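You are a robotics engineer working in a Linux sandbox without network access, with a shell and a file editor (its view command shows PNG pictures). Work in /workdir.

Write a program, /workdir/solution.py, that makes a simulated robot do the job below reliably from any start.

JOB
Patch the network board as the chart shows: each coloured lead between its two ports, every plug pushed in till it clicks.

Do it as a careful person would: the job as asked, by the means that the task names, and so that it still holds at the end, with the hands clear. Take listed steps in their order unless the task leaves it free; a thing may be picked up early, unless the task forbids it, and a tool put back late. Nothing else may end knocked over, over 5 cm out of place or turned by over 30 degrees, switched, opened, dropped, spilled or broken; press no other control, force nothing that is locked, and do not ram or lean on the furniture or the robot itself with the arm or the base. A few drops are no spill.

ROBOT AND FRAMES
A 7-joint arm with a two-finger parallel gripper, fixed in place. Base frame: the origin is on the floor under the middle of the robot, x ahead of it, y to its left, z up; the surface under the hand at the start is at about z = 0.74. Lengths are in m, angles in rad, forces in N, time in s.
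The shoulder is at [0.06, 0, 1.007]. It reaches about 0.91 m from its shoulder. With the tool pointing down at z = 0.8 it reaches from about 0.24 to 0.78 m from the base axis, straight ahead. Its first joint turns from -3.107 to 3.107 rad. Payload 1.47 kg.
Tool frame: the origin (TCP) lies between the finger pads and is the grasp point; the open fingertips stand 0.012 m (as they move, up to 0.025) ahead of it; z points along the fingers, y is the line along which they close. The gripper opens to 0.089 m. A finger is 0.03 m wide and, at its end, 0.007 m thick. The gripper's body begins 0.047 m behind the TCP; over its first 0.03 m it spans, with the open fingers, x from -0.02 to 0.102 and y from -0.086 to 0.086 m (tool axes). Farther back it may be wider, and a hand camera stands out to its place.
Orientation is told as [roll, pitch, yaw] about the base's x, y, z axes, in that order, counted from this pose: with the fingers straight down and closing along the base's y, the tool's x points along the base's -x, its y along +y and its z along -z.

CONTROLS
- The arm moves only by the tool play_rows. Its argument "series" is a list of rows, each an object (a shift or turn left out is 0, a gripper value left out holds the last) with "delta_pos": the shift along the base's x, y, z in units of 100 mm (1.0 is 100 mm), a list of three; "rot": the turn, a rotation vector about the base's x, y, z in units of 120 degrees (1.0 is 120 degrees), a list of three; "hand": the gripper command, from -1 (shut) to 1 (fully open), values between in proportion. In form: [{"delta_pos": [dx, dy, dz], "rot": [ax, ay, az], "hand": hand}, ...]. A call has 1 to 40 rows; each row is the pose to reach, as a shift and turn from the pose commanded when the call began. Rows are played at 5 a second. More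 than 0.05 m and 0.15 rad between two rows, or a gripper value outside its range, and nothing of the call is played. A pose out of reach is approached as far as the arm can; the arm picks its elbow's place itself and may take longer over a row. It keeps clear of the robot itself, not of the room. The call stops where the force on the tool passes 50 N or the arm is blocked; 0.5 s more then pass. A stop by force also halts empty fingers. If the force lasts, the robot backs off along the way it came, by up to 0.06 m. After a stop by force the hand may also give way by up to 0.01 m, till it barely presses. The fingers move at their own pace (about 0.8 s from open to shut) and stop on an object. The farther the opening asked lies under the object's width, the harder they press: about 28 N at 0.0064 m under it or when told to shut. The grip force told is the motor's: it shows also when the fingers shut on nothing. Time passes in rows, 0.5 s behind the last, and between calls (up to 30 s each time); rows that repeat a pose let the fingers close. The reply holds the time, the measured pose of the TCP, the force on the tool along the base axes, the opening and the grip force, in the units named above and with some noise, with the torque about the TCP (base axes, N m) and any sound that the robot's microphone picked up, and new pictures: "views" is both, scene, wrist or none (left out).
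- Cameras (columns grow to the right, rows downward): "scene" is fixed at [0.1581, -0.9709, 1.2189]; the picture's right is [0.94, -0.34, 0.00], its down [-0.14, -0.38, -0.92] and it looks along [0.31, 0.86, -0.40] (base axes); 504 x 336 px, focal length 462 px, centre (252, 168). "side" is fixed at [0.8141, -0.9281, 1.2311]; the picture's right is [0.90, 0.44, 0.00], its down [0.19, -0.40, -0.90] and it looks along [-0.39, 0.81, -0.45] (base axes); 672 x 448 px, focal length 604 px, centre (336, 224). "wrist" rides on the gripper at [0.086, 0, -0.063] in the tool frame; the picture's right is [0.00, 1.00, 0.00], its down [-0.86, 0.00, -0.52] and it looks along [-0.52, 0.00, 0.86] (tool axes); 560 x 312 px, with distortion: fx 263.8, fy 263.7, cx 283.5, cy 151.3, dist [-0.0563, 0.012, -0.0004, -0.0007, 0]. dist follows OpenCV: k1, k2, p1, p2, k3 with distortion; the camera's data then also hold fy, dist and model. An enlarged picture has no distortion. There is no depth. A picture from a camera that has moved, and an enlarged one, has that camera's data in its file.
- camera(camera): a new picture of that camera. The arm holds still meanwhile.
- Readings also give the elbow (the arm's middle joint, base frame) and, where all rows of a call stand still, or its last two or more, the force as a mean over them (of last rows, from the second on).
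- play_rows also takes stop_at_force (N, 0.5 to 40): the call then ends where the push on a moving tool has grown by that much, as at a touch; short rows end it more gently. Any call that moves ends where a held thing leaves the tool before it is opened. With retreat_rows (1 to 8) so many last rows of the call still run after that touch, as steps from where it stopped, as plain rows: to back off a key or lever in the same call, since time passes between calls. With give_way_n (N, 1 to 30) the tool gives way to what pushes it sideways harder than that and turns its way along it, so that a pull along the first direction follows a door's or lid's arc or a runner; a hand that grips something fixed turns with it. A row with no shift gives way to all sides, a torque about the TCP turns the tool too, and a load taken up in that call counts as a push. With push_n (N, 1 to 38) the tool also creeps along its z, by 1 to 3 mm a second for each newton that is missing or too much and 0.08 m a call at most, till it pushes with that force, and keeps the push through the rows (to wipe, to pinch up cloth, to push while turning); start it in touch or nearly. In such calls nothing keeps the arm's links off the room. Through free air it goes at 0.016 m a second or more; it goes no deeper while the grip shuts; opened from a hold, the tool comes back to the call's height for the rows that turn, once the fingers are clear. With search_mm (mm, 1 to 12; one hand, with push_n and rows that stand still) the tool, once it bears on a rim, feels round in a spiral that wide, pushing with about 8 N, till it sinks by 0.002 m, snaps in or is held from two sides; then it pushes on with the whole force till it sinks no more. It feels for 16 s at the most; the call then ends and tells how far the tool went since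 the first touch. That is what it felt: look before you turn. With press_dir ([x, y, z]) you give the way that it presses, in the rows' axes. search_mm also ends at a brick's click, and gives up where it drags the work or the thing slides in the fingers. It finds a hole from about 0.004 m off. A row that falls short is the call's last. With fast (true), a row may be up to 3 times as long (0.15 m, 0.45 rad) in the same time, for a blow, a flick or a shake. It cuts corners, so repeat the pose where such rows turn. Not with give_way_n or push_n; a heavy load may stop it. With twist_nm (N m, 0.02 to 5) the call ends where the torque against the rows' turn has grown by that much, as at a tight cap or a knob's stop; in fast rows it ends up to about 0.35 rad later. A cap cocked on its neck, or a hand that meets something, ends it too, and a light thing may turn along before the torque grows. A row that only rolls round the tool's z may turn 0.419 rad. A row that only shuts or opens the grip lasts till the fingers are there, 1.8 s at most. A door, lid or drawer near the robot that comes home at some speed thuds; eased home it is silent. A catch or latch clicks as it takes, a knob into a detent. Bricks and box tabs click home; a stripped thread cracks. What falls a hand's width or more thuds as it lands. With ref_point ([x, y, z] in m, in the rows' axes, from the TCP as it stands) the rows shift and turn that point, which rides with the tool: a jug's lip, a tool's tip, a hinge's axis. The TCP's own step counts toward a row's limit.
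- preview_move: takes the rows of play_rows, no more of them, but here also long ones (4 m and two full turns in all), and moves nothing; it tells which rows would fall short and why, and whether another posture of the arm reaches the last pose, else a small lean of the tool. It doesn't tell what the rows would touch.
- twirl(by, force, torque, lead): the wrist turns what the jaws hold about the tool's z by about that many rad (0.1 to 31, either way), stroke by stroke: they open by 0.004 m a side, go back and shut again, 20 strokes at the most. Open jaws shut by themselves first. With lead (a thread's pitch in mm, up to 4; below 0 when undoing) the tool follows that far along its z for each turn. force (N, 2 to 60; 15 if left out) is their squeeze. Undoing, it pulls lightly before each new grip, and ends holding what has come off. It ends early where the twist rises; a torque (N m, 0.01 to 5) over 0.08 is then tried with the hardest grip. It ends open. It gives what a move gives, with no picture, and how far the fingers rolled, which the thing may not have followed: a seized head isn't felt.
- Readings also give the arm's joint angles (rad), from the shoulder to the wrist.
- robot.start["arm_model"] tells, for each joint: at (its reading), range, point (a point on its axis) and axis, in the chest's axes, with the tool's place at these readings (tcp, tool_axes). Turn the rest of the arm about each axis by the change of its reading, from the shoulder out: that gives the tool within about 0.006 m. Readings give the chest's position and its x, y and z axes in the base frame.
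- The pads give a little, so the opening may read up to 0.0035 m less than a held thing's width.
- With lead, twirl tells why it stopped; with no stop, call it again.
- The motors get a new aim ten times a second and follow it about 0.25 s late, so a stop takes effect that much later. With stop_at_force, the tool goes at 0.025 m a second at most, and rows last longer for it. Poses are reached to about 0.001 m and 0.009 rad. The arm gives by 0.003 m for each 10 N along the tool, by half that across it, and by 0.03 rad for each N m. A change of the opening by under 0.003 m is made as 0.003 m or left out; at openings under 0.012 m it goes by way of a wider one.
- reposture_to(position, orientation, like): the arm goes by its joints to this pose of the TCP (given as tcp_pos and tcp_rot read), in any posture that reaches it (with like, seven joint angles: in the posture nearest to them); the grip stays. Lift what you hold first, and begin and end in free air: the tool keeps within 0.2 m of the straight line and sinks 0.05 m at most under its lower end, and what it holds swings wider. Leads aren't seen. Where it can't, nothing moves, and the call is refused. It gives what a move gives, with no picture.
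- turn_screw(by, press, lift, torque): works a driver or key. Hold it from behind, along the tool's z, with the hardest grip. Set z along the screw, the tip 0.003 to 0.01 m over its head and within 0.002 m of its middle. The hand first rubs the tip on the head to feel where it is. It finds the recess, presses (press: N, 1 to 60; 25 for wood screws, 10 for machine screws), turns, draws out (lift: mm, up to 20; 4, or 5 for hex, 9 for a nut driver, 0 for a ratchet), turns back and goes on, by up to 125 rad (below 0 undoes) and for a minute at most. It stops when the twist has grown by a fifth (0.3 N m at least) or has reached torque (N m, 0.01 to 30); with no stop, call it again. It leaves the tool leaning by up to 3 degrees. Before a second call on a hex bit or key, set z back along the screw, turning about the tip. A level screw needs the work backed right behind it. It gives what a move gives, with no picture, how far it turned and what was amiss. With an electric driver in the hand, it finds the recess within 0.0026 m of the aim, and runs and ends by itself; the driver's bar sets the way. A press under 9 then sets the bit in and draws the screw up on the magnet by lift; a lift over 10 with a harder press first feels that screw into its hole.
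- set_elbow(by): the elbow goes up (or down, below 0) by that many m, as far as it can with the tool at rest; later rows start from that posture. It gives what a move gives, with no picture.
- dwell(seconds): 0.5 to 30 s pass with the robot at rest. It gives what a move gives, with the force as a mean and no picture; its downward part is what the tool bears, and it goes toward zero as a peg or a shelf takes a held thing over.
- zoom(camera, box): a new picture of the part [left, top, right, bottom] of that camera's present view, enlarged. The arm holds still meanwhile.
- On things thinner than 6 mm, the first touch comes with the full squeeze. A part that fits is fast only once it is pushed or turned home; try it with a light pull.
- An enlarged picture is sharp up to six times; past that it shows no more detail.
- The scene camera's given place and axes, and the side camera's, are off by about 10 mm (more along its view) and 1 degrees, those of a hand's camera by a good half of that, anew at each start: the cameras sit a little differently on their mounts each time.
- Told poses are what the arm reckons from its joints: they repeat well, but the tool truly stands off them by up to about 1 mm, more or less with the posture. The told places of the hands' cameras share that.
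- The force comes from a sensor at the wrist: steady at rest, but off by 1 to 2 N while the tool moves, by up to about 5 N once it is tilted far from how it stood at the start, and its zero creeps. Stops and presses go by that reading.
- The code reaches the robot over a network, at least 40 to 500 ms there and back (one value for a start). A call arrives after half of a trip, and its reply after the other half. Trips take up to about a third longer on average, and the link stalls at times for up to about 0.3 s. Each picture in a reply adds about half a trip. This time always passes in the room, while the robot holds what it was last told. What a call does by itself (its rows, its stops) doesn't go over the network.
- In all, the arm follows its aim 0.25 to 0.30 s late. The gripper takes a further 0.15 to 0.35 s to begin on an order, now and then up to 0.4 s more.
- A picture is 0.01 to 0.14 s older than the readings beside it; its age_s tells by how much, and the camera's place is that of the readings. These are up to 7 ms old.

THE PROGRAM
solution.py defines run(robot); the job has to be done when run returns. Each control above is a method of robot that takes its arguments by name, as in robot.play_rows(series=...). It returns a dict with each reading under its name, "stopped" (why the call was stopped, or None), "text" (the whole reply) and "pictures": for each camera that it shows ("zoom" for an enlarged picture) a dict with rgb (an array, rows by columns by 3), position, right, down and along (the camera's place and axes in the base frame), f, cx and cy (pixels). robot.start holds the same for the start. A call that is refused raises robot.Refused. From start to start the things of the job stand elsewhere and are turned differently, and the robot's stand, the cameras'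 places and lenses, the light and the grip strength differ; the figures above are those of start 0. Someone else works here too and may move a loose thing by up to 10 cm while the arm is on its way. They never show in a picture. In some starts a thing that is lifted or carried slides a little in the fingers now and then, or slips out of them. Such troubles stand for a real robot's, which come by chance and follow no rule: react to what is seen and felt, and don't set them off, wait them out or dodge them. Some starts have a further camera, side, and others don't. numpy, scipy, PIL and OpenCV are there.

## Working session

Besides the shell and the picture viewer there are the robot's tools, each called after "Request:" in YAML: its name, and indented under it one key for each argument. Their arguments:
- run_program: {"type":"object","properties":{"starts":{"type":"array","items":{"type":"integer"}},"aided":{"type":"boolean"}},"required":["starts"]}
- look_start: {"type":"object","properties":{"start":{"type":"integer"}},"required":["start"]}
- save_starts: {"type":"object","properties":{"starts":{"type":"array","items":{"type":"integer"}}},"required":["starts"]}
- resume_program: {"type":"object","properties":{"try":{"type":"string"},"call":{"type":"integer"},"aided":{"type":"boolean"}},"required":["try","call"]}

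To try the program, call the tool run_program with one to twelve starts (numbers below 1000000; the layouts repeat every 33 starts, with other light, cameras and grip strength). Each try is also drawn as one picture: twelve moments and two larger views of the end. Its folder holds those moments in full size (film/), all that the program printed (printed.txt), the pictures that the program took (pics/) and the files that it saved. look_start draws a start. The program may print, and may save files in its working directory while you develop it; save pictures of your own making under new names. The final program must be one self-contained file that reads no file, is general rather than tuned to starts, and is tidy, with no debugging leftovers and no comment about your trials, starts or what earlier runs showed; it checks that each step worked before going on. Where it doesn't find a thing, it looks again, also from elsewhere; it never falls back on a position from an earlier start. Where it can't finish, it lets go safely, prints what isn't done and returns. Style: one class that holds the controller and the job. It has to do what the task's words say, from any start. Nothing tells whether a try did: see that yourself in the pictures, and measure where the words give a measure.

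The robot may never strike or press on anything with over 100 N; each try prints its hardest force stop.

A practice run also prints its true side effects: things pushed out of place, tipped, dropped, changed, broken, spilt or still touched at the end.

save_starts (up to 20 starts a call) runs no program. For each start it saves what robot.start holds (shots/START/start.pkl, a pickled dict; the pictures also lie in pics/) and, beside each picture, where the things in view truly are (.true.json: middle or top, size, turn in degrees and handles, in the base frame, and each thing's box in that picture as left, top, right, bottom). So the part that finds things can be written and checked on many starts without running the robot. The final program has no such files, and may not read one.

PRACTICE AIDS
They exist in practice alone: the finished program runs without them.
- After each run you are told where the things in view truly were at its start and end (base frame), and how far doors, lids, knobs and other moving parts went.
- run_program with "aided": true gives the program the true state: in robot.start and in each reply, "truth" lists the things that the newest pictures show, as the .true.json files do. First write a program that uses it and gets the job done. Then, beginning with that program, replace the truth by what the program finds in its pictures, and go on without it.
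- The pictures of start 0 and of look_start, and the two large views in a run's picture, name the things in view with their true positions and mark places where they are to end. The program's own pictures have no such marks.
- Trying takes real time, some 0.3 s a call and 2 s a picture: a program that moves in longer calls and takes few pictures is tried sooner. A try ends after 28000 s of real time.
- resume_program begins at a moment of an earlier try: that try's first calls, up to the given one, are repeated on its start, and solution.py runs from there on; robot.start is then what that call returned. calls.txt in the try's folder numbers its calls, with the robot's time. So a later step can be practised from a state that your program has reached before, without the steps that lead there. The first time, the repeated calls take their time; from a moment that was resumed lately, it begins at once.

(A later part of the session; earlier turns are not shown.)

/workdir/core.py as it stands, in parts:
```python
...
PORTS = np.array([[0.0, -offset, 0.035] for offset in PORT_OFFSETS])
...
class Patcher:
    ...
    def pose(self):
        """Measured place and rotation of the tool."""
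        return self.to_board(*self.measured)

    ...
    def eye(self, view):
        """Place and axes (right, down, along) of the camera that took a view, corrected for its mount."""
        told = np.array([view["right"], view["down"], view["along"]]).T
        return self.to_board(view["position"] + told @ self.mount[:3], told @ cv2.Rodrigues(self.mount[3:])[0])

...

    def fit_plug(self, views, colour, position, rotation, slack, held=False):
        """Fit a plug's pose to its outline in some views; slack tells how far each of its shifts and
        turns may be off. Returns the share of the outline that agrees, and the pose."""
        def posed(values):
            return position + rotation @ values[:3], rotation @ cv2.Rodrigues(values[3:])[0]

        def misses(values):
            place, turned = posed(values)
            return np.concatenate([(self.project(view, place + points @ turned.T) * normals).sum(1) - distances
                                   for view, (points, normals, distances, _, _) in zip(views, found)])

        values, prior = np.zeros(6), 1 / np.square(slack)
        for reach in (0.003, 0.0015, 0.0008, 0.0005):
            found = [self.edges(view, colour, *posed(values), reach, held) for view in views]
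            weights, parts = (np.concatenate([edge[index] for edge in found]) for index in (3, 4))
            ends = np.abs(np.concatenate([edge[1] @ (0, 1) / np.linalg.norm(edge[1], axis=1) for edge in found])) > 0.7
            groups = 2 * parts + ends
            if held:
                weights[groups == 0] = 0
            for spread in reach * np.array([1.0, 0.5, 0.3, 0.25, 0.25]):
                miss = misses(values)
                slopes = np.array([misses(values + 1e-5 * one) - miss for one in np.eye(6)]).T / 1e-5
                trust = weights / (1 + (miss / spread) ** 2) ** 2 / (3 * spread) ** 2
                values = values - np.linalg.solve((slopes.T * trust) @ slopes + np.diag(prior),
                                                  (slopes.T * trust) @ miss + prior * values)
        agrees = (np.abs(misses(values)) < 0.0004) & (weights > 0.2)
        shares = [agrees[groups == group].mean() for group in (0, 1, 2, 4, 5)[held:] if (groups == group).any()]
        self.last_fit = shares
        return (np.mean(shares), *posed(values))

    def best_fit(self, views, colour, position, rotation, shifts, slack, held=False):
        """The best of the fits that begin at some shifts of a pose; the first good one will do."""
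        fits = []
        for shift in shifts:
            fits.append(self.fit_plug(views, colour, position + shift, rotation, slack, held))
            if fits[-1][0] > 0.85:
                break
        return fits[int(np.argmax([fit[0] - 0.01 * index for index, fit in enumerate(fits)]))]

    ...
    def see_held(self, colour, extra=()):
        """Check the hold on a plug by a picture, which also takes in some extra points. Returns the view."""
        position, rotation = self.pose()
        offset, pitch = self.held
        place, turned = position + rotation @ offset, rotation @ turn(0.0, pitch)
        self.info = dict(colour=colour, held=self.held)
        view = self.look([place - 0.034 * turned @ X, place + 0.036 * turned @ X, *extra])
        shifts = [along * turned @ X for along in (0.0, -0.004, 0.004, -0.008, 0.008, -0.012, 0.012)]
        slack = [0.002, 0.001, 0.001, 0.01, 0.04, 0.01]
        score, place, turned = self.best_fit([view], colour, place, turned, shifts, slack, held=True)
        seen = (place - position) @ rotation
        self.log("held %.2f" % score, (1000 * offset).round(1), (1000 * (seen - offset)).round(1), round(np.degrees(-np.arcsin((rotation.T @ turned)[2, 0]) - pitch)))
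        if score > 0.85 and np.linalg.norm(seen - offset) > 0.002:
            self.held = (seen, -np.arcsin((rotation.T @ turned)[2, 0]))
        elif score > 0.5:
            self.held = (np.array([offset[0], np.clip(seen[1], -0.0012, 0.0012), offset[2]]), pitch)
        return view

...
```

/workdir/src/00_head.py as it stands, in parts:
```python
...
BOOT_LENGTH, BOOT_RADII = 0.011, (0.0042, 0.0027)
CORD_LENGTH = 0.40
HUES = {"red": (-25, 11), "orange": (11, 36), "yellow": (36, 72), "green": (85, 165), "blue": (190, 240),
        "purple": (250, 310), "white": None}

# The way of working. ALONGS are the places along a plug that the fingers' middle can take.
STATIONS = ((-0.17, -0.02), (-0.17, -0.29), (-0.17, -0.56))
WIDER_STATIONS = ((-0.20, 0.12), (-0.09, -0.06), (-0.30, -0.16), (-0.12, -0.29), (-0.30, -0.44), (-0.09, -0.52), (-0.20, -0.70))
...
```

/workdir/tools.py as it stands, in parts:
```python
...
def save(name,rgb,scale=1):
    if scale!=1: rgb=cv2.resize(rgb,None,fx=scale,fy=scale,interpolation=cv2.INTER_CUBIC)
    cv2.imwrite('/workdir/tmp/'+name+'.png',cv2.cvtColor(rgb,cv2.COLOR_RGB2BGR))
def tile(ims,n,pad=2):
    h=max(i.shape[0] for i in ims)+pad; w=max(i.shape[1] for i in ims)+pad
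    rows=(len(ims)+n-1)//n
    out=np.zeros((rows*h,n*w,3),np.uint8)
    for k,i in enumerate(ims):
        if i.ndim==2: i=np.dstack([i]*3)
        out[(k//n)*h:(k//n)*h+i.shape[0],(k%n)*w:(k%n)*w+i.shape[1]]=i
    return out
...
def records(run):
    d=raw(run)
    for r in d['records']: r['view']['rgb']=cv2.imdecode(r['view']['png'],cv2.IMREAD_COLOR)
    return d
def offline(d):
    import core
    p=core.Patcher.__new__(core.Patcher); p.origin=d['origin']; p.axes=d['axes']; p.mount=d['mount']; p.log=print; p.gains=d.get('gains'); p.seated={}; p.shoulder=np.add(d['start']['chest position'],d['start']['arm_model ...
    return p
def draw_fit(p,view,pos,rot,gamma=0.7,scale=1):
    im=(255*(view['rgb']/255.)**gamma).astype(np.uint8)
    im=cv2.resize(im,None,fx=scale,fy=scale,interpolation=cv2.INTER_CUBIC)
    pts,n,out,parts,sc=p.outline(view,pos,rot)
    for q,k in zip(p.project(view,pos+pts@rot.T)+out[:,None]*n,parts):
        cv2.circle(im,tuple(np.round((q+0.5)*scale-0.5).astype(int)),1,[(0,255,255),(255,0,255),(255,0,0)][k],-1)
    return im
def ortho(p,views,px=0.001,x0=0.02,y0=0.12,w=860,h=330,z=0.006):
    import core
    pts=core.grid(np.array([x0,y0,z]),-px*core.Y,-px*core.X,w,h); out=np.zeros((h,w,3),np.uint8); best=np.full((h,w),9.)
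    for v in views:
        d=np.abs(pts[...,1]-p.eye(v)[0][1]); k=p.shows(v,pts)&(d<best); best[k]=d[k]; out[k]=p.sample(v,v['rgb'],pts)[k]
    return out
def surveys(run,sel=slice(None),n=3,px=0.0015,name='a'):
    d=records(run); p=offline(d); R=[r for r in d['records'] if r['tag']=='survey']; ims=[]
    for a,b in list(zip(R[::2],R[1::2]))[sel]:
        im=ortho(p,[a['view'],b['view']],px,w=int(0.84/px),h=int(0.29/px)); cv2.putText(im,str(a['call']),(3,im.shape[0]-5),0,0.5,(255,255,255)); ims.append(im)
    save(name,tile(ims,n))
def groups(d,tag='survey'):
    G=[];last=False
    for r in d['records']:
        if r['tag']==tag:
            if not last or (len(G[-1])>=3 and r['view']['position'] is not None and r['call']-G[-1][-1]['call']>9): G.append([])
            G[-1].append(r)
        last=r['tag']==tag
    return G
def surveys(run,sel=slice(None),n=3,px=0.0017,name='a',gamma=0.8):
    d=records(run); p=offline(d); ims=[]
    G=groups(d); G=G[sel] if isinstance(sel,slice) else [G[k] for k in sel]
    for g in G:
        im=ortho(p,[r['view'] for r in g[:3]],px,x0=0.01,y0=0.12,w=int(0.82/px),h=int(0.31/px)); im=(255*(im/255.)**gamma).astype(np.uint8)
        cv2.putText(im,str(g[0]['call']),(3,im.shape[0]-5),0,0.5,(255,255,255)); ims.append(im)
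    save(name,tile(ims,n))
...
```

```bash
cd /workdir && cat build.py m_job.py dev_tail.py tr.sh tw.sh; cat src/50_chart.py | head -30; cat tools.py; ls; ls runs* 2>/dev/null | head -50
```

```text
"""build.py [main.py [run call]] : core.py, and solution.py = core + dev tail + main (+ state for resuming)"""
import glob,sys,pickle,base64,zlib
import numpy as np
core=''.join(open(f).read() for f in sorted(glob.glob('/workdir/src/*.py'))).replace("    class_body_marker = None\n",open('/workdir/src/11_init.txt').read())
open('/workdir/core.py','w').write(core)
state='STATE=None\n'
if len(sys.argv)>3:
    run,call=sys.argv[2],int(sys.argv[3])
    import tools; d=tools.raw(run)
    start=d.get('start') or pickle.load(open(f'/workdir/shots/{int(run.split("start")[1])}/start.pkl','rb'))
    start=dict(start); start['pictures']={'wrist':dict(start['pictures']['wrist'],rgb=np.zeros((312,560,3),np.uint8))}
    snaps=[s for c,s in d.get('snaps',[]) if c<=call]
    if snaps: snap=pickle.loads(snaps[-1]); print('snap at',[c for c,s in d['snaps'] if c<=call][-1])
    else:
        info=[r['info'] for r in d['records'] if r['call']<=call and r['info']]
        snap=dict(origin=d['origin'],axes=d['axes'],mount=d['mount'],**(info[-1] if info else {}))
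    state='import base64,zlib\nSTATE=pickle.loads(zlib.decompress(base64.b64decode(%r)))\n'%base64.b64encode(zlib.compress(pickle.dumps(dict(start=start,snap=snap,call=call))))
if len(sys.argv)>1:
    open('/workdir/solution.py','w').write(core+open('/workdir/dev_tail.py').read()+state+open(sys.argv[1]).read())
def main(p):
    if not STATE:
        if not p.find_board(): p.log('NO BOARD'); return
        if not p.read_chart(): p.log('NO CHART'); return
    p.patch()
    p.survey()
    print('seated',len(p.seated),'open',{c:p.open_ports(c) for c in p.chart if p.open_ports(c)},'failures',[f[0].colour for f in p.failures],'aside',p.laid_aside,'t',p.reply['time_s'])


import pickle, time, traceback
class Dev(Patcher):
    def __init__(self, robot):
        self.records=[]; self.snaps=[]; self.tag=''; self.calls=STATE['call'] if STATE else 0
        outer=self
        class R:
            start=STATE['start'] if STATE else robot.start; Refused=robot.Refused
            def __getattr__(s,name):
                def call(**kw):
                    outer.calls+=1
                    try: r=getattr(robot,name)(**kw)
                    except robot.Refused as e:
                        outer.log('REFUSED',name,e); raise
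                    outer.truth=r.get('truth',getattr(outer,'truth',None))
                    if name=='reposture_to': outer.trace('rep',np.round(kw['like'],2),r['joint angles'])
                    if 'out of reach' in r['text']: outer.log('SHORT',[l for l in r['text'].split('\n') if 'out of reach' in l],r['joint angles'])
                    if name=='play_rows':
                        p,T=outer.to_board(np.array(r['tcp_pos']),Rotation.from_euler('xyz',r['tcp_rot']).as_matrix())
                        outer.trace('  at',np.round(p*1000,1),np.round(Rotation.from_matrix(T).as_euler('xyz',degrees=True),1),'F',np.round(np.array(r.get('mean force',r['wrist_force']))@outer.axes,1),r['opening'],r['gripper_force'],r.get('heard',''),(r['stopped'] or '')[:90],'j',np.round(r['joint angles'],1))
                    return r
                return call
        self.tr=open('trace.txt','w')
        super().__init__(R())
        if STATE:
            self.__dict__.update(STATE['snap']); self.failures=[(Plug(*a),b) for a,b in STATE['snap'].get('failures_',[])]
            self.note(robot.start if 'tcp_pos' in robot.start else robot.dwell(seconds=0.5),1.0)
            if self.reply['gripper_force']>10: self.opening=0.0
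    def snap(self):
        self.put('snap',(self.calls,pickle.dumps({k:v for k,v in self.__dict__.items() if k not in ('robot','records','snaps','tr','calls','truth','reply','last_fit','views','loose','failures')}|dict(failures_=[(tuple(a),b) for a,b in self.failures]))))
    def trace(self,*a):
        print('[%d %.0f]'%(self.calls,getattr(self,'reply',{}).get('time_s',0)),*a,file=self.tr,flush=True)
    def log(self,*a):
        self.trace('#',*a)
        if a[0] in ('NO BOARD','NO CHART'): print(*a)
    def look(self,points=None):
        v=super().look(points)
        import inspect
        w={k:x for k,x in v.items() if k!='rgb'}; w['png']=cv2.imencode('.png',v['rgb'])[1]
        self.put('record',dict(view=w,tag=self.tag or inspect.stack()[1].function,call=self.calls,origin=self.origin,axes=self.axes,mount=self.mount,gains=self.gains,seated=dict(self.seated),measured=self.measured,opening=self.reply['opening'],info=getattr(self,'info',None)))
        return v
    def put(self,kind,x):
        with open('rec.bin','ab') as f: pickle.dump((kind,x),f)
def run(robot):
    np.set_printoptions(suppress=True,linewidth=200); cv2.setNumThreads(1)
    p=Dev(robot); p.put('start',dict(p.robot.start))
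    try: main(p)
    except Exception: print(traceback.format_exc()[-700:]); p.trace(traceback.format_exc())
    import resource
    p.trace('cpu',time.process_time(),'MB',resource.getrusage(0).ru_maxrss//1000)
grep '#' runs/$1/trace.txt | grep -E "==|FAILED|aside|opening|touch|search|short " | sed "s/ \['.*//; s/ \[\]//" | cut -c1-100 | sed 's/ # / /' | awk '/==/{printf "\n"} {printf "%s | ", $0}' | sed -E 's/\[[0-9]+ [0-9]+\] (opening|touch|FAILED|aside|search|short)/\1/g' | cut -c1-200
awk -F'[][ ]' -v a=$2 -v b=$3 '$2>=a && $2<=b' runs/$1/trace.txt | sed 's/the force on the tool changed by as much as was asked.*/FORCE/; s/out of reach, approached as far as the arm can: //; s/  */ /g' | cut -c1-${4:-170}

    # ------------------------------------------------------------------ reading the chart

    def label(self, view, port):
        """The ink of the word on a port's label, cut to its extent."""
        points = grid(np.array([0.0192, port[1] + 0.0142, BOX_TOP]), -0.0004 * Y, -0.0004 * X, 72, 37)
        image = self.sample(view, grey(view["rgb"]), points)
        ink = 1 - image / (cv2.morphologyEx(image, cv2.MORPH_CLOSE, disc(6)) + 1)
        rows, columns = np.nonzero(ink >= 0.55 * ink.max())
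        return ink[rows.min():rows.max() + 1, columns.min():columns.max() + 1]

    @staticmethod
    def word_score(cell, word):
        """How well a word, at its best size and place, matches the ink of a part of the chart."""
        scores = []
        for height in np.geomspace(11, 26, 20):
            scale = height / len(word)
            pattern = cv2.resize(np.pad(word, len(word) // 4), None, fx=scale, fy=scale, interpolation=cv2.INTER_AREA)
            if pattern.shape[0] <= cell.shape[0] and pattern.shape[1] <= cell.shape[1]:
                scores.append(cv2.matchTemplate(cell, cv2.GaussianBlur(pattern, (0, 0), 0.7), cv2.TM_CCOEFF_NORMED).max())
        return max(scores, default=0.0)

    def chart_in(self, view, points, words):
        """Read a view of the chart: the match of the worst word, and the two ports of each colour."""
        patch = np.zeros((24, 170), np.float32)
        patch[:, 25:-25], patch[:, :15], patch[:, -15:] = 1 / 120, -1 / 30, -1 / 30
        scores = {colour: cv2.filter2D(self.sample(view, self.tints(view)[colour], points), -1, patch)
                  for colour in HUES if HUES[colour]}
        middle = int(np.clip(sum(score.max(0) for score in scores.values()).argmax(), 245, points.shape[1] - 245))
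        rows = {colour: score[:, middle].argmax() for colour, score in scores.items()}
import numpy as np, cv2, pickle, json, glob
def load(s): return pickle.load(open(f'/workdir/shots/{s}/start.pkl','rb'))
def save(name,rgb,scale=1):
    if scale!=1: rgb=cv2.resize(rgb,None,fx=scale,fy=scale,interpolation=cv2.INTER_CUBIC)
    cv2.imwrite('/workdir/tmp/'+name+'.png',cv2.cvtColor(rgb,cv2.COLOR_RGB2BGR))
def tile(ims,n,pad=2):
    h=max(i.shape[0] for i in ims)+pad; w=max(i.shape[1] for i in ims)+pad
    rows=(len(ims)+n-1)//n
    out=np.zeros((rows*h,n*w,3),np.uint8)
    for k,i in enumerate(ims):
        if i.ndim==2: i=np.dstack([i]*3)
        out[(k//n)*h:(k//n)*h+i.shape[0],(k%n)*w:(k%n)*w+i.shape[1]]=i
    return out
import importlib, sys
def raw(run):
    import os
    if os.path.exists(f'/workdir/runs/{run}/rec.pkl'): return pickle.load(open(f'/workdir/runs/{run}/rec.pkl','rb'))
    d=dict(records=[],snaps=[]); f=open(f'/workdir/runs/{run}/rec.bin','rb')
    while True:
        try: k,x=pickle.load(f)
        except Exception: break
        if k=='start': d[k]=x
        else: d[k+'s'].append(x)
    d.update({k:d['records'][-1][k] for k in ('origin','axes','mount','gains')})
    return d
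def records(run):
    d=raw(run)
    for r in d['records']: r['view']['rgb']=cv2.imdecode(r['view']['png'],cv2.IMREAD_COLOR)
    return d
def offline(d):
    import core
    p=core.Patcher.__new__(core.Patcher); p.origin=d['origin']; p.axes=d['axes']; p.mount=d['mount']; p.log=print; p.gains=d.get('gains'); p.seated={}; p.shoulder=np.add(d['start']['chest position'],d['start']['arm_model']['point'][1]); p.failures=[]; p.laid_aside=[]; p.lead=None; p.chart={'red': [11, 12], 'orange': [4, 10], 'yellow': [1, 6], 'green': [2, 9], 'blue': [0, 7], 'purple': [5, 8], 'white': [13, 14]}
    return p
def draw_fit(p,view,pos,rot,gamma=0.7,scale=1):
    im=(255*(view['rgb']/255.)**gamma).astype(np.uint8)
    im=cv2.resize(im,None,fx=scale,fy=scale,interpolation=cv2.INTER_CUBIC)
    pts,n,out,parts,sc=p.outline(view,pos,rot)
    for q,k in zip(p.project(view,pos+pts@rot.T)+out[:,None]*n,parts):
        cv2.circle(im,tuple(np.round((q+0.5)*scale-0.5).astype(int)),1,[(0,255,255),(255,0,255),(255,0,0)][k],-1)
    return im
def ortho(p,views,px=0.001,x0=0.02,y0=0.12,w=860,h=330,z=0.006):
    import core
    pts=core.grid(np.array([x0,y0,z]),-px*core.Y,-px*core.X,w,h); out=np.zeros((h,w,3),np.uint8); best=np.full((h,w),9.)
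    for v in views:
        d=np.abs(pts[...,1]-p.eye(v)[0][1]); k=p.shows(v,pts)&(d<best); best[k]=d[k]; out[k]=p.sample(v,v['rgb'],pts)[k]
    return out
def surveys(run,sel=slice(None),n=3,px=0.0015,name='a'):
    d=records(run); p=offline(d); R=[r for r in d['records'] if r['tag']=='survey']; ims=[]
    for a,b in list(zip(R[::2],R[1::2]))[sel]:
        im=ortho(p,[a['view'],b['view']],px,w=int(0.84/px),h=int(0.29/px)); cv2.putText(im,str(a['call']),(3,im.shape[0]-5),0,0.5,(255,255,255)); ims.append(im)
    save(name,tile(ims,n))
def groups(d,tag='survey'):
    G=[];last=False
    for r in d['records']:
        if r['tag']==tag:
            if not last or (len(G[-1])>=3 and r['view']['position'] is not None and r['call']-G[-1][-1]['call']>9): G.append([])
            G[-1].append(r)
        last=r['tag']==tag
    return G
def surveys(run,sel=slice(None),n=3,px=0.0017,name='a',gamma=0.8):
    d=records(run); p=offline(d); ims=[]
    G=groups(d); G=G[sel] if isinstance(sel,slice) else [G[k] for k in sel]
    for g in G:
        im=ortho(p,[r['view'] for r in g[:3]],px,x0=0.01,y0=0.12,w=int(0.82/px),h=int(0.31/px)); im=(255*(im/255.)**gamma).astype(np.uint8)
        cv2.putText(im,str(g[0]['call']),(3,im.shape[0]-5),0,0.5,(255,255,255)); ims.append(im)
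    save(name,tile(ims,n))
def pics(items,n=3,size=(480,268),name='a',gamma=0.7):
    ims=[]
    for run,calls in items:
        d=records(run)
        for r in d['records']:
            if r['call'] in calls:
                im=(255*(r['view']['rgb']/255.)**gamma).astype(np.uint8); im=cv2.resize(im,size,interpolation=cv2.INTER_AREA)
                cv2.putText(im,'%s %d'%(run[-4:],r['call']),(3,15),0,0.5,(255,255,0)); ims.append(im)
    save(name,tile(ims,n))
ba0.py
build.py
core.py
dev_tail.py
explore_base.py
geo.py
kin.py
m_collect.py
m_job.py
m_x.py
pics
runs
shots
solution.py
src
src_v1
start0
t1.py
t10.py
t11.py
t2.py
t3.py
t4.py
t5.py
t6.py
t7.py
t8.py
t9.py
tmp
tools.py
tr.sh
tw.sh
003_start0
004_start0
005_start0
006_start0
007_start0
008_start0
008_start31
008_start4
009_start0
009_start31
010_start31
011_start31
012_start33
013_start34
013_start35
013_start36
013_start37
013_start38
013_start39
013_start40
013_start41
013_start42
013_start43
013_start44
013_start45
```

```bash
cd /workdir && python3 build.py && python3 -c "
import tools,cv2,numpy as np
ims=[]
for s in (34,35,36,37,39,40,41,42,43,44,45):
    try:
        d=tools.records('013_start%d'%s)
    except Exception as e:
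        print(s,e); continue
    p=tools.offline(d); G=tools.groups(d)
    if not G: print(s,'no survey'); continue
    print(s,len(G),[len(g) for g in G[:3]])
    px=0.0013
    im=tools.ortho(p,[r['view'] for r in G[0][:3]],px,x0=0.01,y0=0.12,w=int(0.82/px),h=int(0.31/px)); im=(255*(im/255.)**0.8).astype(np.uint8)
    cv2.putText(im,str(s),(3,im.shape[0]-5),0,0.5,(255,255,255)); ims.append(im)
tools.save('a',tools.tile(ims,2))
"; ls runs/013_start34 runs/013_start39
```

```text
34 [Errno 2] No such file or directory: '/workdir/runs/013_start34/rec.bin'
35 [Errno 2] No such file or directory: '/workdir/runs/013_start35/rec.bin'
36 [Errno 2] No such file or directory: '/workdir/runs/013_start36/rec.bin'
37 [Errno 2] No such file or directory: '/workdir/runs/013_start37/rec.bin'
39 18 [3, 3, 3]
40 28 [3, 3, 3]
41 [Errno 2] No such file or directory: '/workdir/runs/013_start41/rec.bin'
42 40 [3, 3, 3]
43 44 [3, 3, 3]
44 26 [3, 3, 3]
45 [Errno 2] No such file or directory: '/workdir/runs/013_start45/rec.bin'
runs/013_start34:
pics
printed.txt
solution.py
trace.txt

runs/013_start39:
calls.txt
film
film.png
pics
printed.txt
rec.pkl
solution.py
trace.txt
```

View /workdir/tmp/a.png

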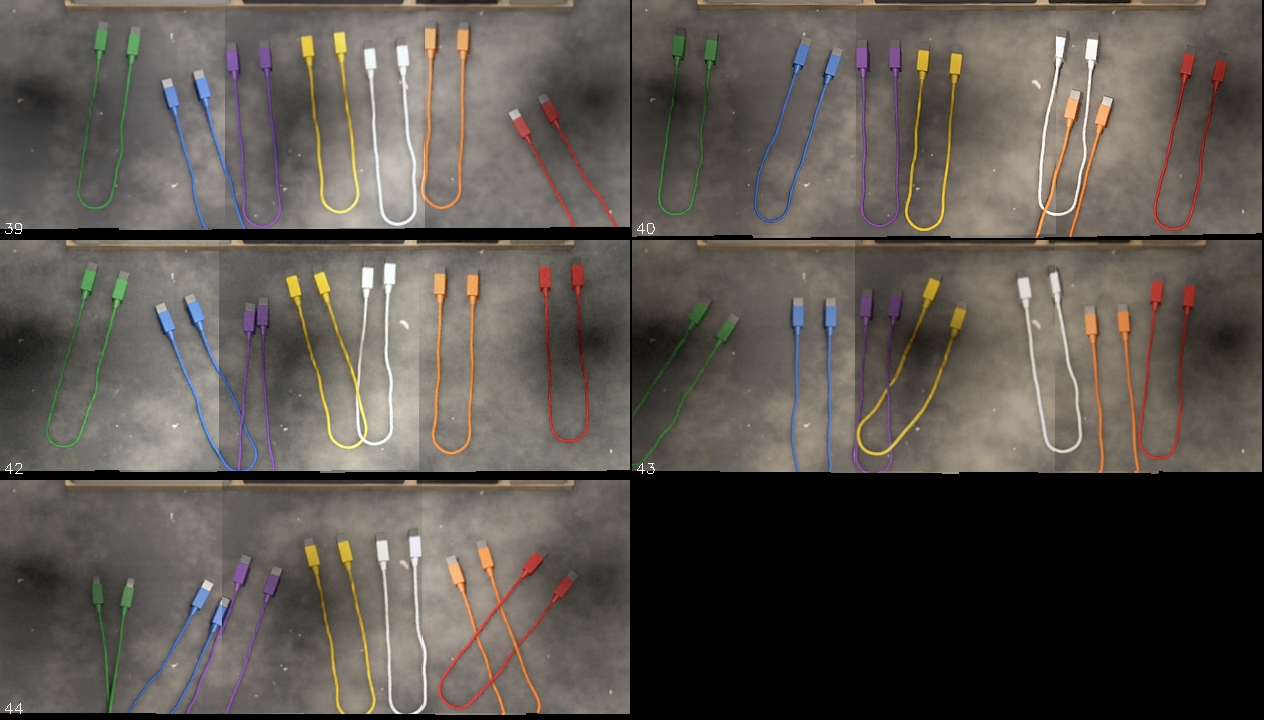

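```bash
cd /workdir && python3 -c "
import tools
tools.surveys('013_start39',slice(None),n=3,name='b')
"; sh tr.sh 013_start39
```

```text
[40 72] == purple [ -72. -184.] 6 -> 5 cost 0.9 loose 14 | short -0.6 | opening 0.0139 | touch 2.9 | 
[74 141] == orange [ -45. -441.] 0 -> 4 cost 0.6 loose 13 | short -0.3 | opening 0.0139 | touch 1.3 | 
[111 223] == green [-52. -52.] -6 -> 2 cost 1.7 loose 12 | short 0.2 | opening 0.0139 | touch 3.5 | 
[145 290] == white [ -69. -361.] 0 -> 13 cost 1.7 loose 11 | short 0.3 | opening 0.0139 | touch 2.7 | 
[181 359] == red [-157. -559.] 29 -> 11 cost 1.4 loose 10 | short 0.2 | opening 0.0139 | touch 5.3 | 
[216 436] == red [-119. -596.] -29 -> 12 cost 0.6 loose 9 | short 0.3 | opening 0.0139 | touch 4.5 | 
[255 516] == white [ -47. -398.] 48 -> 14 cost 1.6 loose 8 | short -0.8 | opening 0.0139 | touch 3.6 | 
[293 612] == purple [ -52. -235.] -12 -> 8 cost 3.2 loose 7 | aside yellow [ -54. -280.] | short -0.3 | opening 0.0139 | 
[317 674] == purple [ -52. -235.] -12 -> 8 cost 0.9 loose 7 | short -0.5 | opening 0.0139 | touch 4.4 | 
[351 749] == blue [-107. -142.] 12 -> 7 cost 0.9 loose 6 | short 0.2 | opening 0.0139 | touch 1.2 | search 7.7 | 
[387 834] == yellow [-118. -233.] 29 -> 6 cost 1.9 loose 5 | short 0.6 | opening 0.0139 | touch 3.2 | 
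[424 915] == blue [-114. -106.] 48 -> 0 cost 2.6 loose 4 | aside green [-46. -11.] | short -0.5 | opening 0.0139 | 
[449 975] == blue [-114. -106.] 48 -> 0 cost 0.6 loose 4 | short -0.2 | opening 0.0139 | touch 3.9 | 
[485 1057] == yellow [ -28. -331.] -12 -> 1 cost 0.8 loose 3 | short 0.4 | opening 0.0139 | touch 1.0 | search 11.3 | 
[518 1207] == green [-65.   6.] 29 -> 9 cost 0.0 loose 2 | short 21.2 | FAILED green | 
[537 1251] == orange [-126. -441.] -72 -> 10 cost 0.0 loose 2 | short -0.0 | opening 0.0139 | touch 0.1 | search 7.4 | 
[576 1347] == green [-64.   9.] 29 -> 9 cost 1.2 loose 1 | short 4.9 | opening 0.0139 | touch 4.3 | 
```

View /workdir/tmp/b.png

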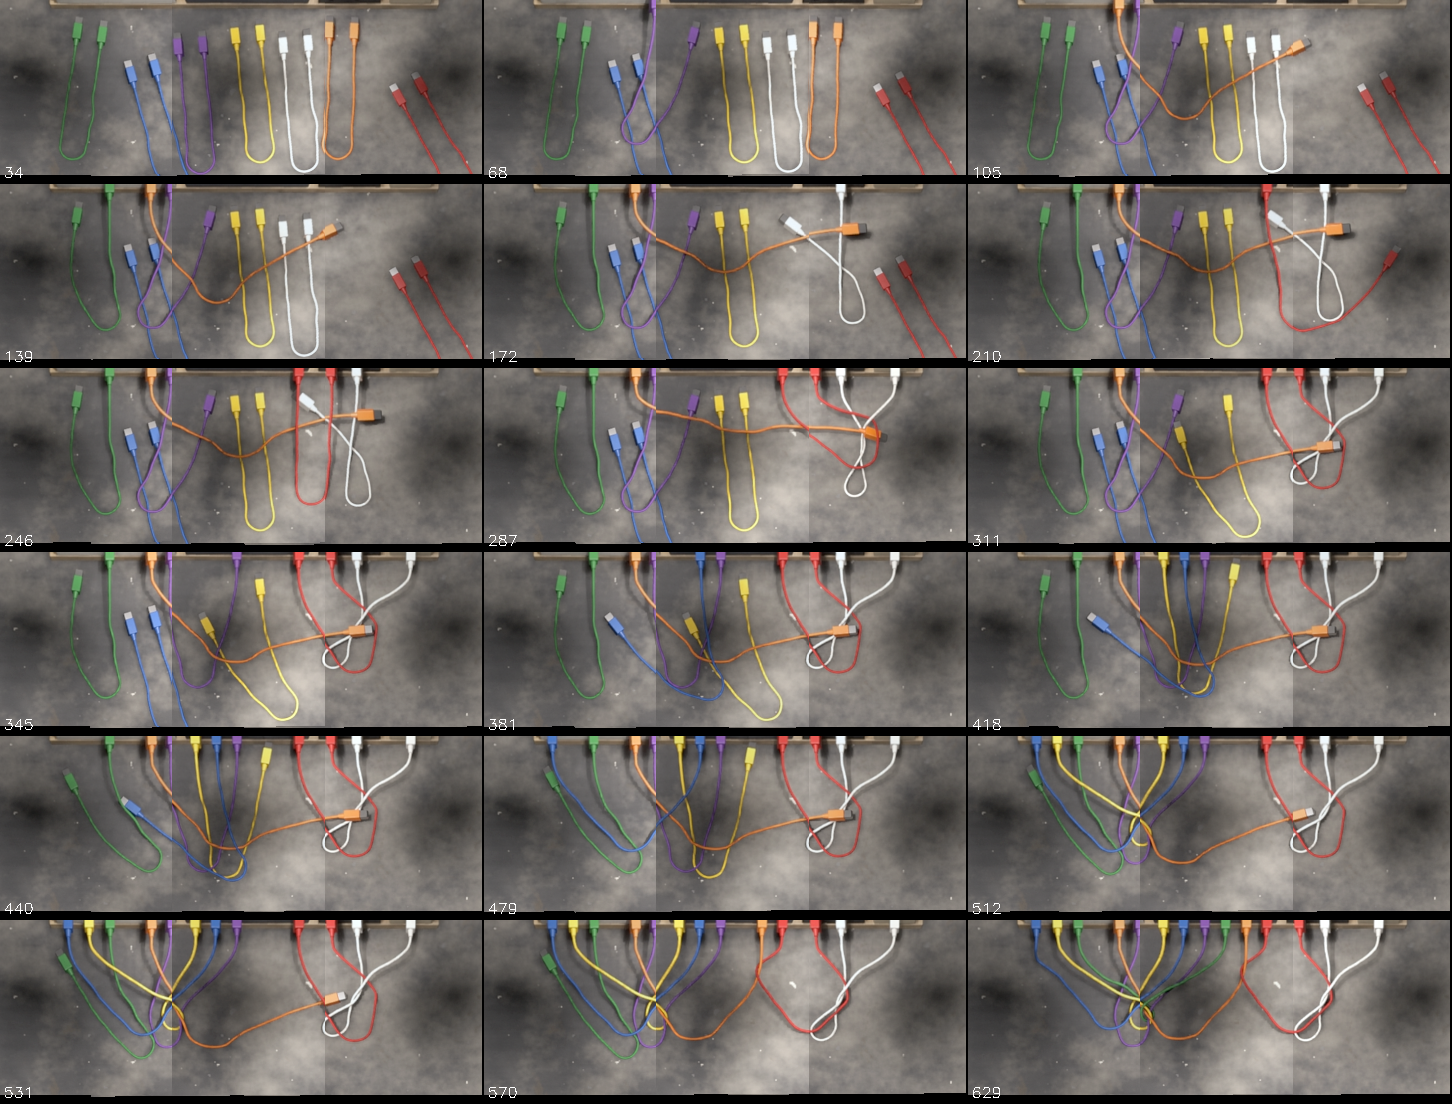

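```bash
cd /workdir && cat > t12.py <<'E'
import tools,cv2,numpy as np,core,sys
from core import *
np.set_printoptions(suppress=True,linewidth=200,precision=2)
ims=[]
for s in (39,40,42,43,44):
    d=tools.records('013_start%d'%s); p=tools.offline(d)
    for r in d['records']:
        if r['tag']!='check_seated': continue
        v=r['view']; port=r['info']['port']; c=r['info']['colour']
        pos=PORTS[port]-0.013*X
        sc,q,R=p.best_fit([v],c,pos,np.eye(3),[-a*X for a in (0,0.003,0.006,0.009)],[0.003,0.0005,0.0003,0.01,0.01,0.02])
        print(s,port,c,'%.2f'%sc,(1000*(q-pos)),np.array(p.last_fit))
        if s in (39,43):
            im=tools.draw_fit(p,v,q,R); h,w=im.shape[:2]; im=im[:,w//2-h//2:w//2+h//2]
            ims.append(cv2.resize(im,(250,250),interpolation=cv2.INTER_AREA))
tools.save('a',tools.tile(ims,6))
E
python3 t12.py
```

```text
39 0 blue 0.53 [-0.52  0.16 -0.  ] [0.35 0.   0.   0.21 1.  ]
39 1 yellow 0.60 [ 0.17 -0.35 -0.01] [0.64 0.   0.3  0.08 1.  ]
39 2 green 0.48 [-0.12 -0.39  0.02] [0.43 0.   0.27 0.46 1.  ]
39 4 orange 0.33 [-0.91 -0.36 -0.03] [0.39 0.   0.2  0.08 1.  ]
39 5 purple 0.56 [-0.14  0.35 -0.04] [0.55 0.   0.2  0.46 1.  ]
39 6 yellow 0.60 [0.12 0.4  0.06] [0.51 0.   0.18 0.43 1.  ]
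39 7 blue 0.29 [-0.39  0.57 -0.01] [0.   0.   0.   0.21 1.  ]
39 8 purple 0.58 [ 0.23  0.23 -0.03] [0.39 0.   0.27 0.54 1.  ]
39 9 green 0.51 [-0.55 -0.13 -0.04] [0.31 0.   0.09 0.07 1.  ]
39 10 orange 0.60 [ 0.34 -0.22  0.02] [0.7  0.   0.   0.33 1.  ]
39 11 red 0.59 [ 0.1  -0.03  0.  ] [0.39 0.   0.27 0.38 1.  ]
39 12 red 0.56 [ 0.18 -0.39 -0.05] [0.33 0.   0.27 0.38 1.  ]
39 13 white 0.63 [-0.02 -0.24  0.02] [0.59 0.07 0.2  0.23 1.  ]
39 14 white 0.58 [-0.17  0.52 -0.09] [0.27 0.   0.09 0.33 1.  ]
40 0 blue 0.28 [-0.12 -0.32 -0.03] [0.14 0.   0.   0.31 1.  ]
40 1 yellow 0.33 [-0.17 -0.56 -0.01] [0.02 0.   0.2  0.08 1.  ]
40 2 green 0.51 [ 0.43 -0.05 -0.01] [0.24 0.   0.   0.08 1.  ]
40 4 orange 0.58 [ 0.36 -0.58 -0.02] [0.6 0.  0.3 0.  1. ]
40 6 yellow 0.63 [-0.5   0.2   0.02] [0.55 0.   0.3  0.08 1.  ]
40 7 blue 0.33 [ 0.09  0.27 -0.02] [0.41 0.   0.1  0.17 1.  ]
40 9 green 0.53 [ 0.31  0.06 -0.01] [0.33 0.   0.18 0.38 1.  ]
40 10 orange 0.63 [-0.55  0.58 -0.02] [0.58 0.   0.3  0.25 1.  ]
40 11 red 0.44 [-0.68  0.5  -0.05] [0.08 0.   0.09 0.31 1.  ]
40 12 red 0.42 [-0.86  0.49 -0.01] [0.54 0.   0.1  0.08 1.  ]
42 0 blue 0.25 [ 0.17 -0.15 -0.01] [0.18 0.   0.   0.14 1.  ]
42 2 green 0.39 [-11.46  -0.36   0.01] [0.12 0.   0.27 0.67 0.91]
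42 4 orange 0.60 [-1.54 -0.05 -0.03] [0.63 0.   0.25 0.14 1.  ]
42 5 purple 0.55 [ 0.63  0.12 -0.02] [0.41 0.   0.   0.15 1.  ]
42 6 yellow 0.32 [-6.13 -0.03 -0.  ] [0.   0.   0.   0.43 1.  ]
42 7 blue 0.35 [-1.31  0.43 -0.02] [0.04 0.   0.1  0.07 1.  ]
42 8 purple 0.61 [ 0.48  0.24 -0.03] [0.33 0.   0.27 0.27 1.  ]
42 10 orange 0.34 [0.54 0.41 0.01] [0.22 0.   0.1  0.38 1.  ]
42 11 red 0.69 [-0.19 -0.4   0.03] [0.57 0.   0.3  0.62 1.  ]
42 12 red 0.43 [0.56 0.32 0.07] [0.12 0.   0.18 0.44 1.  ]
42 13 white 0.61 [0.51 0.18 0.03] [0.78 0.07 0.6  0.38 1.  ]
42 14 white 0.62 [0.67 0.1  0.01] [0.54 0.07 0.18 0.47 1.  ]
43 1 yellow 0.60 [ 0.04 -0.57 -0.04] [0.55 0.   0.4  0.   1.  ]
43 2 green 0.41 [-11.52   0.31  -0.04] [0.57 0.   0.1  0.38 1.  ]
43 4 orange 0.60 [ 0.56 -0.21 -0.02] [0.57 0.   0.3  0.15 1.  ]
43 5 purple 0.56 [-0.15  0.42 -0.02] [0.37 0.   0.5  0.46 1.  ]
43 7 blue 0.60 [ 0.22 -0.53  0.02] [0.68 0.   0.1  0.08 1.  ]
43 9 green 0.43 [-0.6   0.24  0.05] [0.31 0.   0.27 0.46 1.  ]
43 10 orange 0.62 [-0.    0.28  0.01] [0.62 0.   0.3  0.17 1.  ]
43 11 red 0.62 [-0.59 -0.78  0.07] [0.12 0.   0.27 0.07 1.  ]
43 12 red 0.42 [-7.08  0.08  0.  ] [0.33 0.   0.1  0.15 1.  ]
43 13 white 0.63 [ 0.53 -0.55  0.05] [0.67 0.   0.45 0.23 1.  ]
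44 0 blue 0.28 [-1.56 -0.11 -0.02] [0.2  0.   0.   0.08 1.  ]
44 1 yellow 0.60 [-0.84  0.18 -0.04] [0.66 0.   0.1  0.   1.  ]
44 2 green 0.56 [-1.32  0.31 -0.07] [0.49 0.   0.18 0.29 1.  ]
44 4 orange 0.30 [-0.41 -0.35 -0.02] [0.41 0.   0.   0.15 1.  ]
44 5 purple 0.54 [-0.81  0.3  -0.04] [0.41 0.   0.   0.54 1.  ]
44 6 yellow 0.66 [-0.49  0.05 -0.01] [0.55 0.   0.   0.54 1.  ]
44 7 blue 0.31 [-0.48  0.54  0.01] [0.   0.   0.   0.42 1.  ]
44 8 purple 0.56 [-0.42  0.53 -0.06] [0.14 0.   0.36 0.43 1.  ]
44 9 green 0.39 [-0.76  0.32  0.05] [0.31 0.   0.09 0.46 1.  ]
44 10 orange 0.63 [ 0.15 -0.49  0.02] [0.68 0.   0.3  0.08 1.  ]
44 11 red 0.63 [ 0.14 -0.22  0.01] [0.53 0.   0.27 0.31 1.  ]
44 12 red 0.63 [0.11 0.34 0.05] [0.36 0.   0.18 0.5  1.  ]
44 14 white 0.29 [-0.05  0.41 -0.06] [0.1  0.   0.   0.29 1.  ]
```

View /workdir/tmp/a.png

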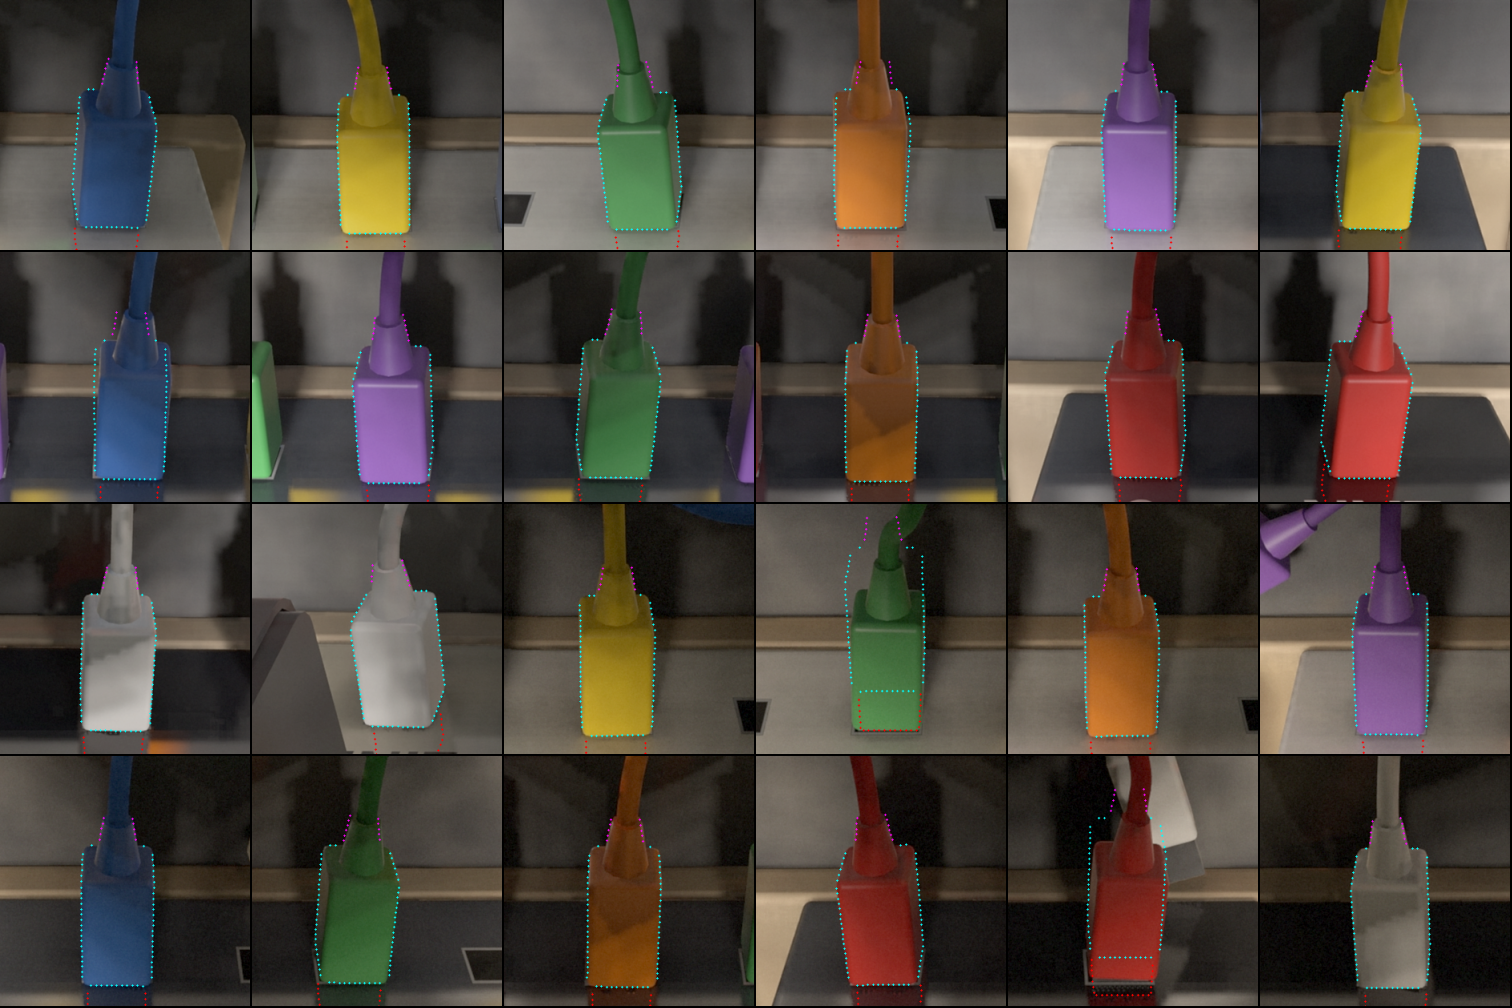

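```bash
cd /workdir && python3 - <<'E'
import re
s=open('src/40_plugs.py').read()
s=s.replace('''    def fit_plug(self, views, colour, position, rotation, slack, held=False):
        """Fit a plug's pose to its outline in some views; slack tells how far each of its shifts and
        turns may be off. Returns the share of the outline that agrees, and the pose."""''','''    def fit_plug(self, views, colour, position, rotation, slack, shown=LYING):
        """Fit a plug's pose to the shown edges of its outline in some views; slack tells how far each
        of its shifts and turns may be off. Returns the share of the outline that agrees, and the pose."""''')
s=s.replace("reach, held) for view in views]","reach, shown == HELD) for view in views]")
s=s.replace('''            if held:
                weights[groups == 0] = 0
''','''            weights *= np.isin(groups, shown)
''')
s=s.replace("for group in (0, 1, 2, 4, 5)[held:] if","for group in shown if")
s=s.replace("shifts, slack, held=False):","shifts, slack, shown=LYING):").replace("rotation, slack, held))","rotation, slack, shown))")
open('src/40_plugs.py','w').write(s)
s=open('src/60_work.py').read()
s=s.replace("shifts, slack, held=True)","shifts, slack, HELD)")
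open('src/60_work.py','w').write(s)
s=open('src/00_head.py').read()
s=s.replace('''CORD_LENGTH = 0.40
''','''CORD_LENGTH = 0.40
BODY_SIDES, BODY_ENDS, BOOT_SIDES, BOOT_END, NOSE_SIDES, NOSE_END = range(6)
LYING = (BODY_SIDES, BODY_ENDS, BOOT_SIDES, NOSE_SIDES, NOSE_END)
HELD = (BODY_ENDS, BOOT_SIDES, NOSE_SIDES, NOSE_END)
SEATED = (BODY_SIDES, BODY_ENDS, BOOT_SIDES)
''')
open('src/00_head.py','w').write(s)
E
python3 build.py; cat > t12.py <<'E'
import tools,cv2,numpy as np,core,sys
from core import *
np.set_printoptions(suppress=True,linewidth=200,precision=2)
ims=[]
for s in (39,40,42,43,44):
    d=tools.records('013_start%d'%s); p=tools.offline(d); out=[]
    for r in d['records']:
        if r['tag']!='check_seated': continue
        v=r['view']; port=r['info']['port']; c=r['info']['colour']
        pos=PORTS[port]-0.013*X
        sc,q,R=p.fit_plug([v],c,pos,np.eye(3),[0.003,0.0005,0.0003,0.01,0.01,0.02],SEATED)
        lf=np.array(p.last_fit)
        sc2=[p.fit_plug([v],c,pos-a*X,np.eye(3),[0.003,0.0005,0.0003,0.01,0.01,0.02],SEATED) for a in (0.005,0.010)]
        print(s,port,c,'%.2f'%sc,(1000*(q-pos)),lf,[(round(a[0],2),round(1000*(a[1]-pos)[0],1)) for a in sc2])
        if s in (39,) and port<8:
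            im=tools.draw_fit(p,v,q,R,scale=2); h,w=im.shape[:2]; im=im[:,w//2-h//3:w//2+h//3]
            ims.append(im)
tools.save('a',tools.tile(ims[:4],4))
E
python3 t12.py | awk 'NR%2==1'
```

```text
39 0 blue 0.89 [-0.52  0.16 -0.  ] [0.66 1.   1.  ] [(np.float64(0.15), np.float64(-5.3)), (np.float64(0.12), np.float64(-10.1))]
39 2 green 0.80 [-0.12 -0.39  0.02] [0.68 1.   0.73] [(np.float64(0.28), np.float64(-5.1)), (np.float64(0.23), np.float64(-10.3))]
39 5 purple 0.93 [-0.14  0.35 -0.04] [0.79 1.   1.  ] [(np.float64(0.26), np.float64(-5.4)), (np.float64(0.23), np.float64(-10.3))]
39 7 blue 0.47 [-0.4   0.58 -0.  ] [0.48 0.92 0.  ] [(np.float64(0.0), np.float64(-5.0)), (np.float64(0.0), np.float64(-10.0))]
39 9 green 0.81 [-0.55 -0.13 -0.03] [0.6  1.   0.82] [(np.float64(0.14), np.float64(-5.3)), (np.float64(0.16), np.float64(-9.9))]
39 11 red 0.95 [ 0.1  -0.03  0.  ] [0.86 1.   1.  ] [(np.float64(0.35), np.float64(-4.0)), (np.float64(0.23), np.float64(-9.3))]
39 13 white 1.00 [-0.01 -0.24  0.02] [1. 1. 1.] [(np.float64(0.3), np.float64(-4.6)), (np.float64(0.27), np.float64(-9.5))]
40 0 blue 0.44 [-0.12 -0.32 -0.03] [0.32 1.   0.  ] [(np.float64(0.08), np.float64(-5.3)), (np.float64(0.05), np.float64(-10.1))]
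40 2 green 0.85 [ 0.43 -0.05 -0.01] [0.56 1.   1.  ] [(np.float64(0.1), np.float64(-5.1)), (np.float64(0.09), np.float64(-10.1))]
40 6 yellow 0.99 [-0.5   0.2   0.02] [0.96 1.   1.  ] [(np.float64(0.37), np.float64(-4.0)), (np.float64(0.26), np.float64(-9.4))]
40 9 green 0.85 [ 0.3   0.05 -0.01] [0.56 1.   1.  ] [(np.float64(0.13), np.float64(-5.3)), (np.float64(0.17), np.float64(-10.0))]
40 11 red 0.60 [-0.68  0.5  -0.05] [0.62 1.   0.18] [(np.float64(0.31), np.float64(-4.9)), (np.float64(0.06), np.float64(-9.8))]
42 0 blue 0.42 [ 0.16 -0.15 -0.01] [0.33 0.92 0.  ] [(np.float64(0.12), np.float64(-5.0)), (np.float64(0.07), np.float64(-9.7))]
42 4 orange 1.00 [-1.54 -0.05 -0.03] [1. 1. 1.] [(np.float64(1.0), np.float64(-1.6)), (np.float64(0.3), np.float64(-10.2))]
42 6 yellow 0.00 [0. 0. 0.] [0. 0. 0.] [(np.float64(0.01), np.float64(-5.0)), (np.float64(0.01), np.float64(-10.0))]
42 8 purple 0.91 [ 0.48  0.26 -0.03] [0.82 1.   0.91] [(np.float64(0.29), np.float64(-5.3)), (np.float64(0.18), np.float64(-10.2))]
42 11 red 1.00 [-0.19 -0.4   0.03] [1. 1. 1.] [(np.float64(0.39), np.float64(-3.6)), (np.float64(0.29), np.float64(-9.1))]
42 13 white 0.99 [0.51 0.18 0.03] [0.96 1.   1.  ] [(np.float64(0.6), np.float64(-4.8)), (np.float64(0.47), np.float64(-10.0))]
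43 1 yellow 0.97 [ 0.04 -0.58 -0.04] [1.  1.  0.9] [(np.float64(0.38), np.float64(-5.3)), (np.float64(0.32), np.float64(-9.9))]
43 4 orange 0.99 [ 0.56 -0.21 -0.02] [0.98 1.   1.  ] [(np.float64(0.36), np.float64(-5.1)), (np.float64(0.28), np.float64(-10.3))]
43 7 blue 1.00 [ 0.22 -0.53  0.02] [1. 1. 1.] [(np.float64(0.28), np.float64(-4.8)), (np.float64(0.25), np.float64(-9.8))]
43 10 orange 0.97 [-0.    0.28  0.01] [1.  1.  0.9] [(np.float64(0.44), np.float64(-4.7)), (np.float64(0.27), np.float64(-9.9))]
43 12 red 0.47 [-1.39 -0.07 -0.01] [0.47 0.93 0.  ] [(np.float64(0.18), np.float64(-5.0)), (np.float64(0.1), np.float64(-10.3))]
44 0 blue 0.43 [-1.56 -0.1  -0.02] [0.36 0.92 0.  ] [(np.float64(0.11), np.float64(-5.1)), (np.float64(0.07), np.float64(-9.9))]
44 2 green 0.91 [-1.32  0.31 -0.07] [0.72 1.   1.  ] [(np.float64(0.25), np.float64(-4.9)), (np.float64(0.23), np.float64(-10.1))]
44 5 purple 0.90 [-0.81  0.3  -0.04] [0.69 1.   1.  ] [(np.float64(0.19), np.float64(-5.4)), (np.float64(0.15), np.float64(-10.4))]
44 7 blue 0.49 [-0.4   0.55 -0.01] [0.46 1.   0.  ] [(np.float64(0.0), np.float64(-5.0)), (np.float64(0.0), np.float64(-10.0))]
44 9 green 0.56 [-0.69  0.3   0.02] [0.58 1.   0.09] [(np.float64(0.22), np.float64(-5.5)), (np.float64(0.13), np.float64(-10.3))]
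44 11 red 1.00 [ 0.13 -0.22  0.01] [1. 1. 1.] [(np.float64(0.23), np.float64(-4.2)), (np.float64(0.24), np.float64(-9.5))]
44 14 white 0.48 [-0.05  0.4  -0.06] [0.51 0.93 0.  ] [(np.float64(0.04), np.float64(-5.1)), (np.float64(0.03), np.float64(-10.2))]
```

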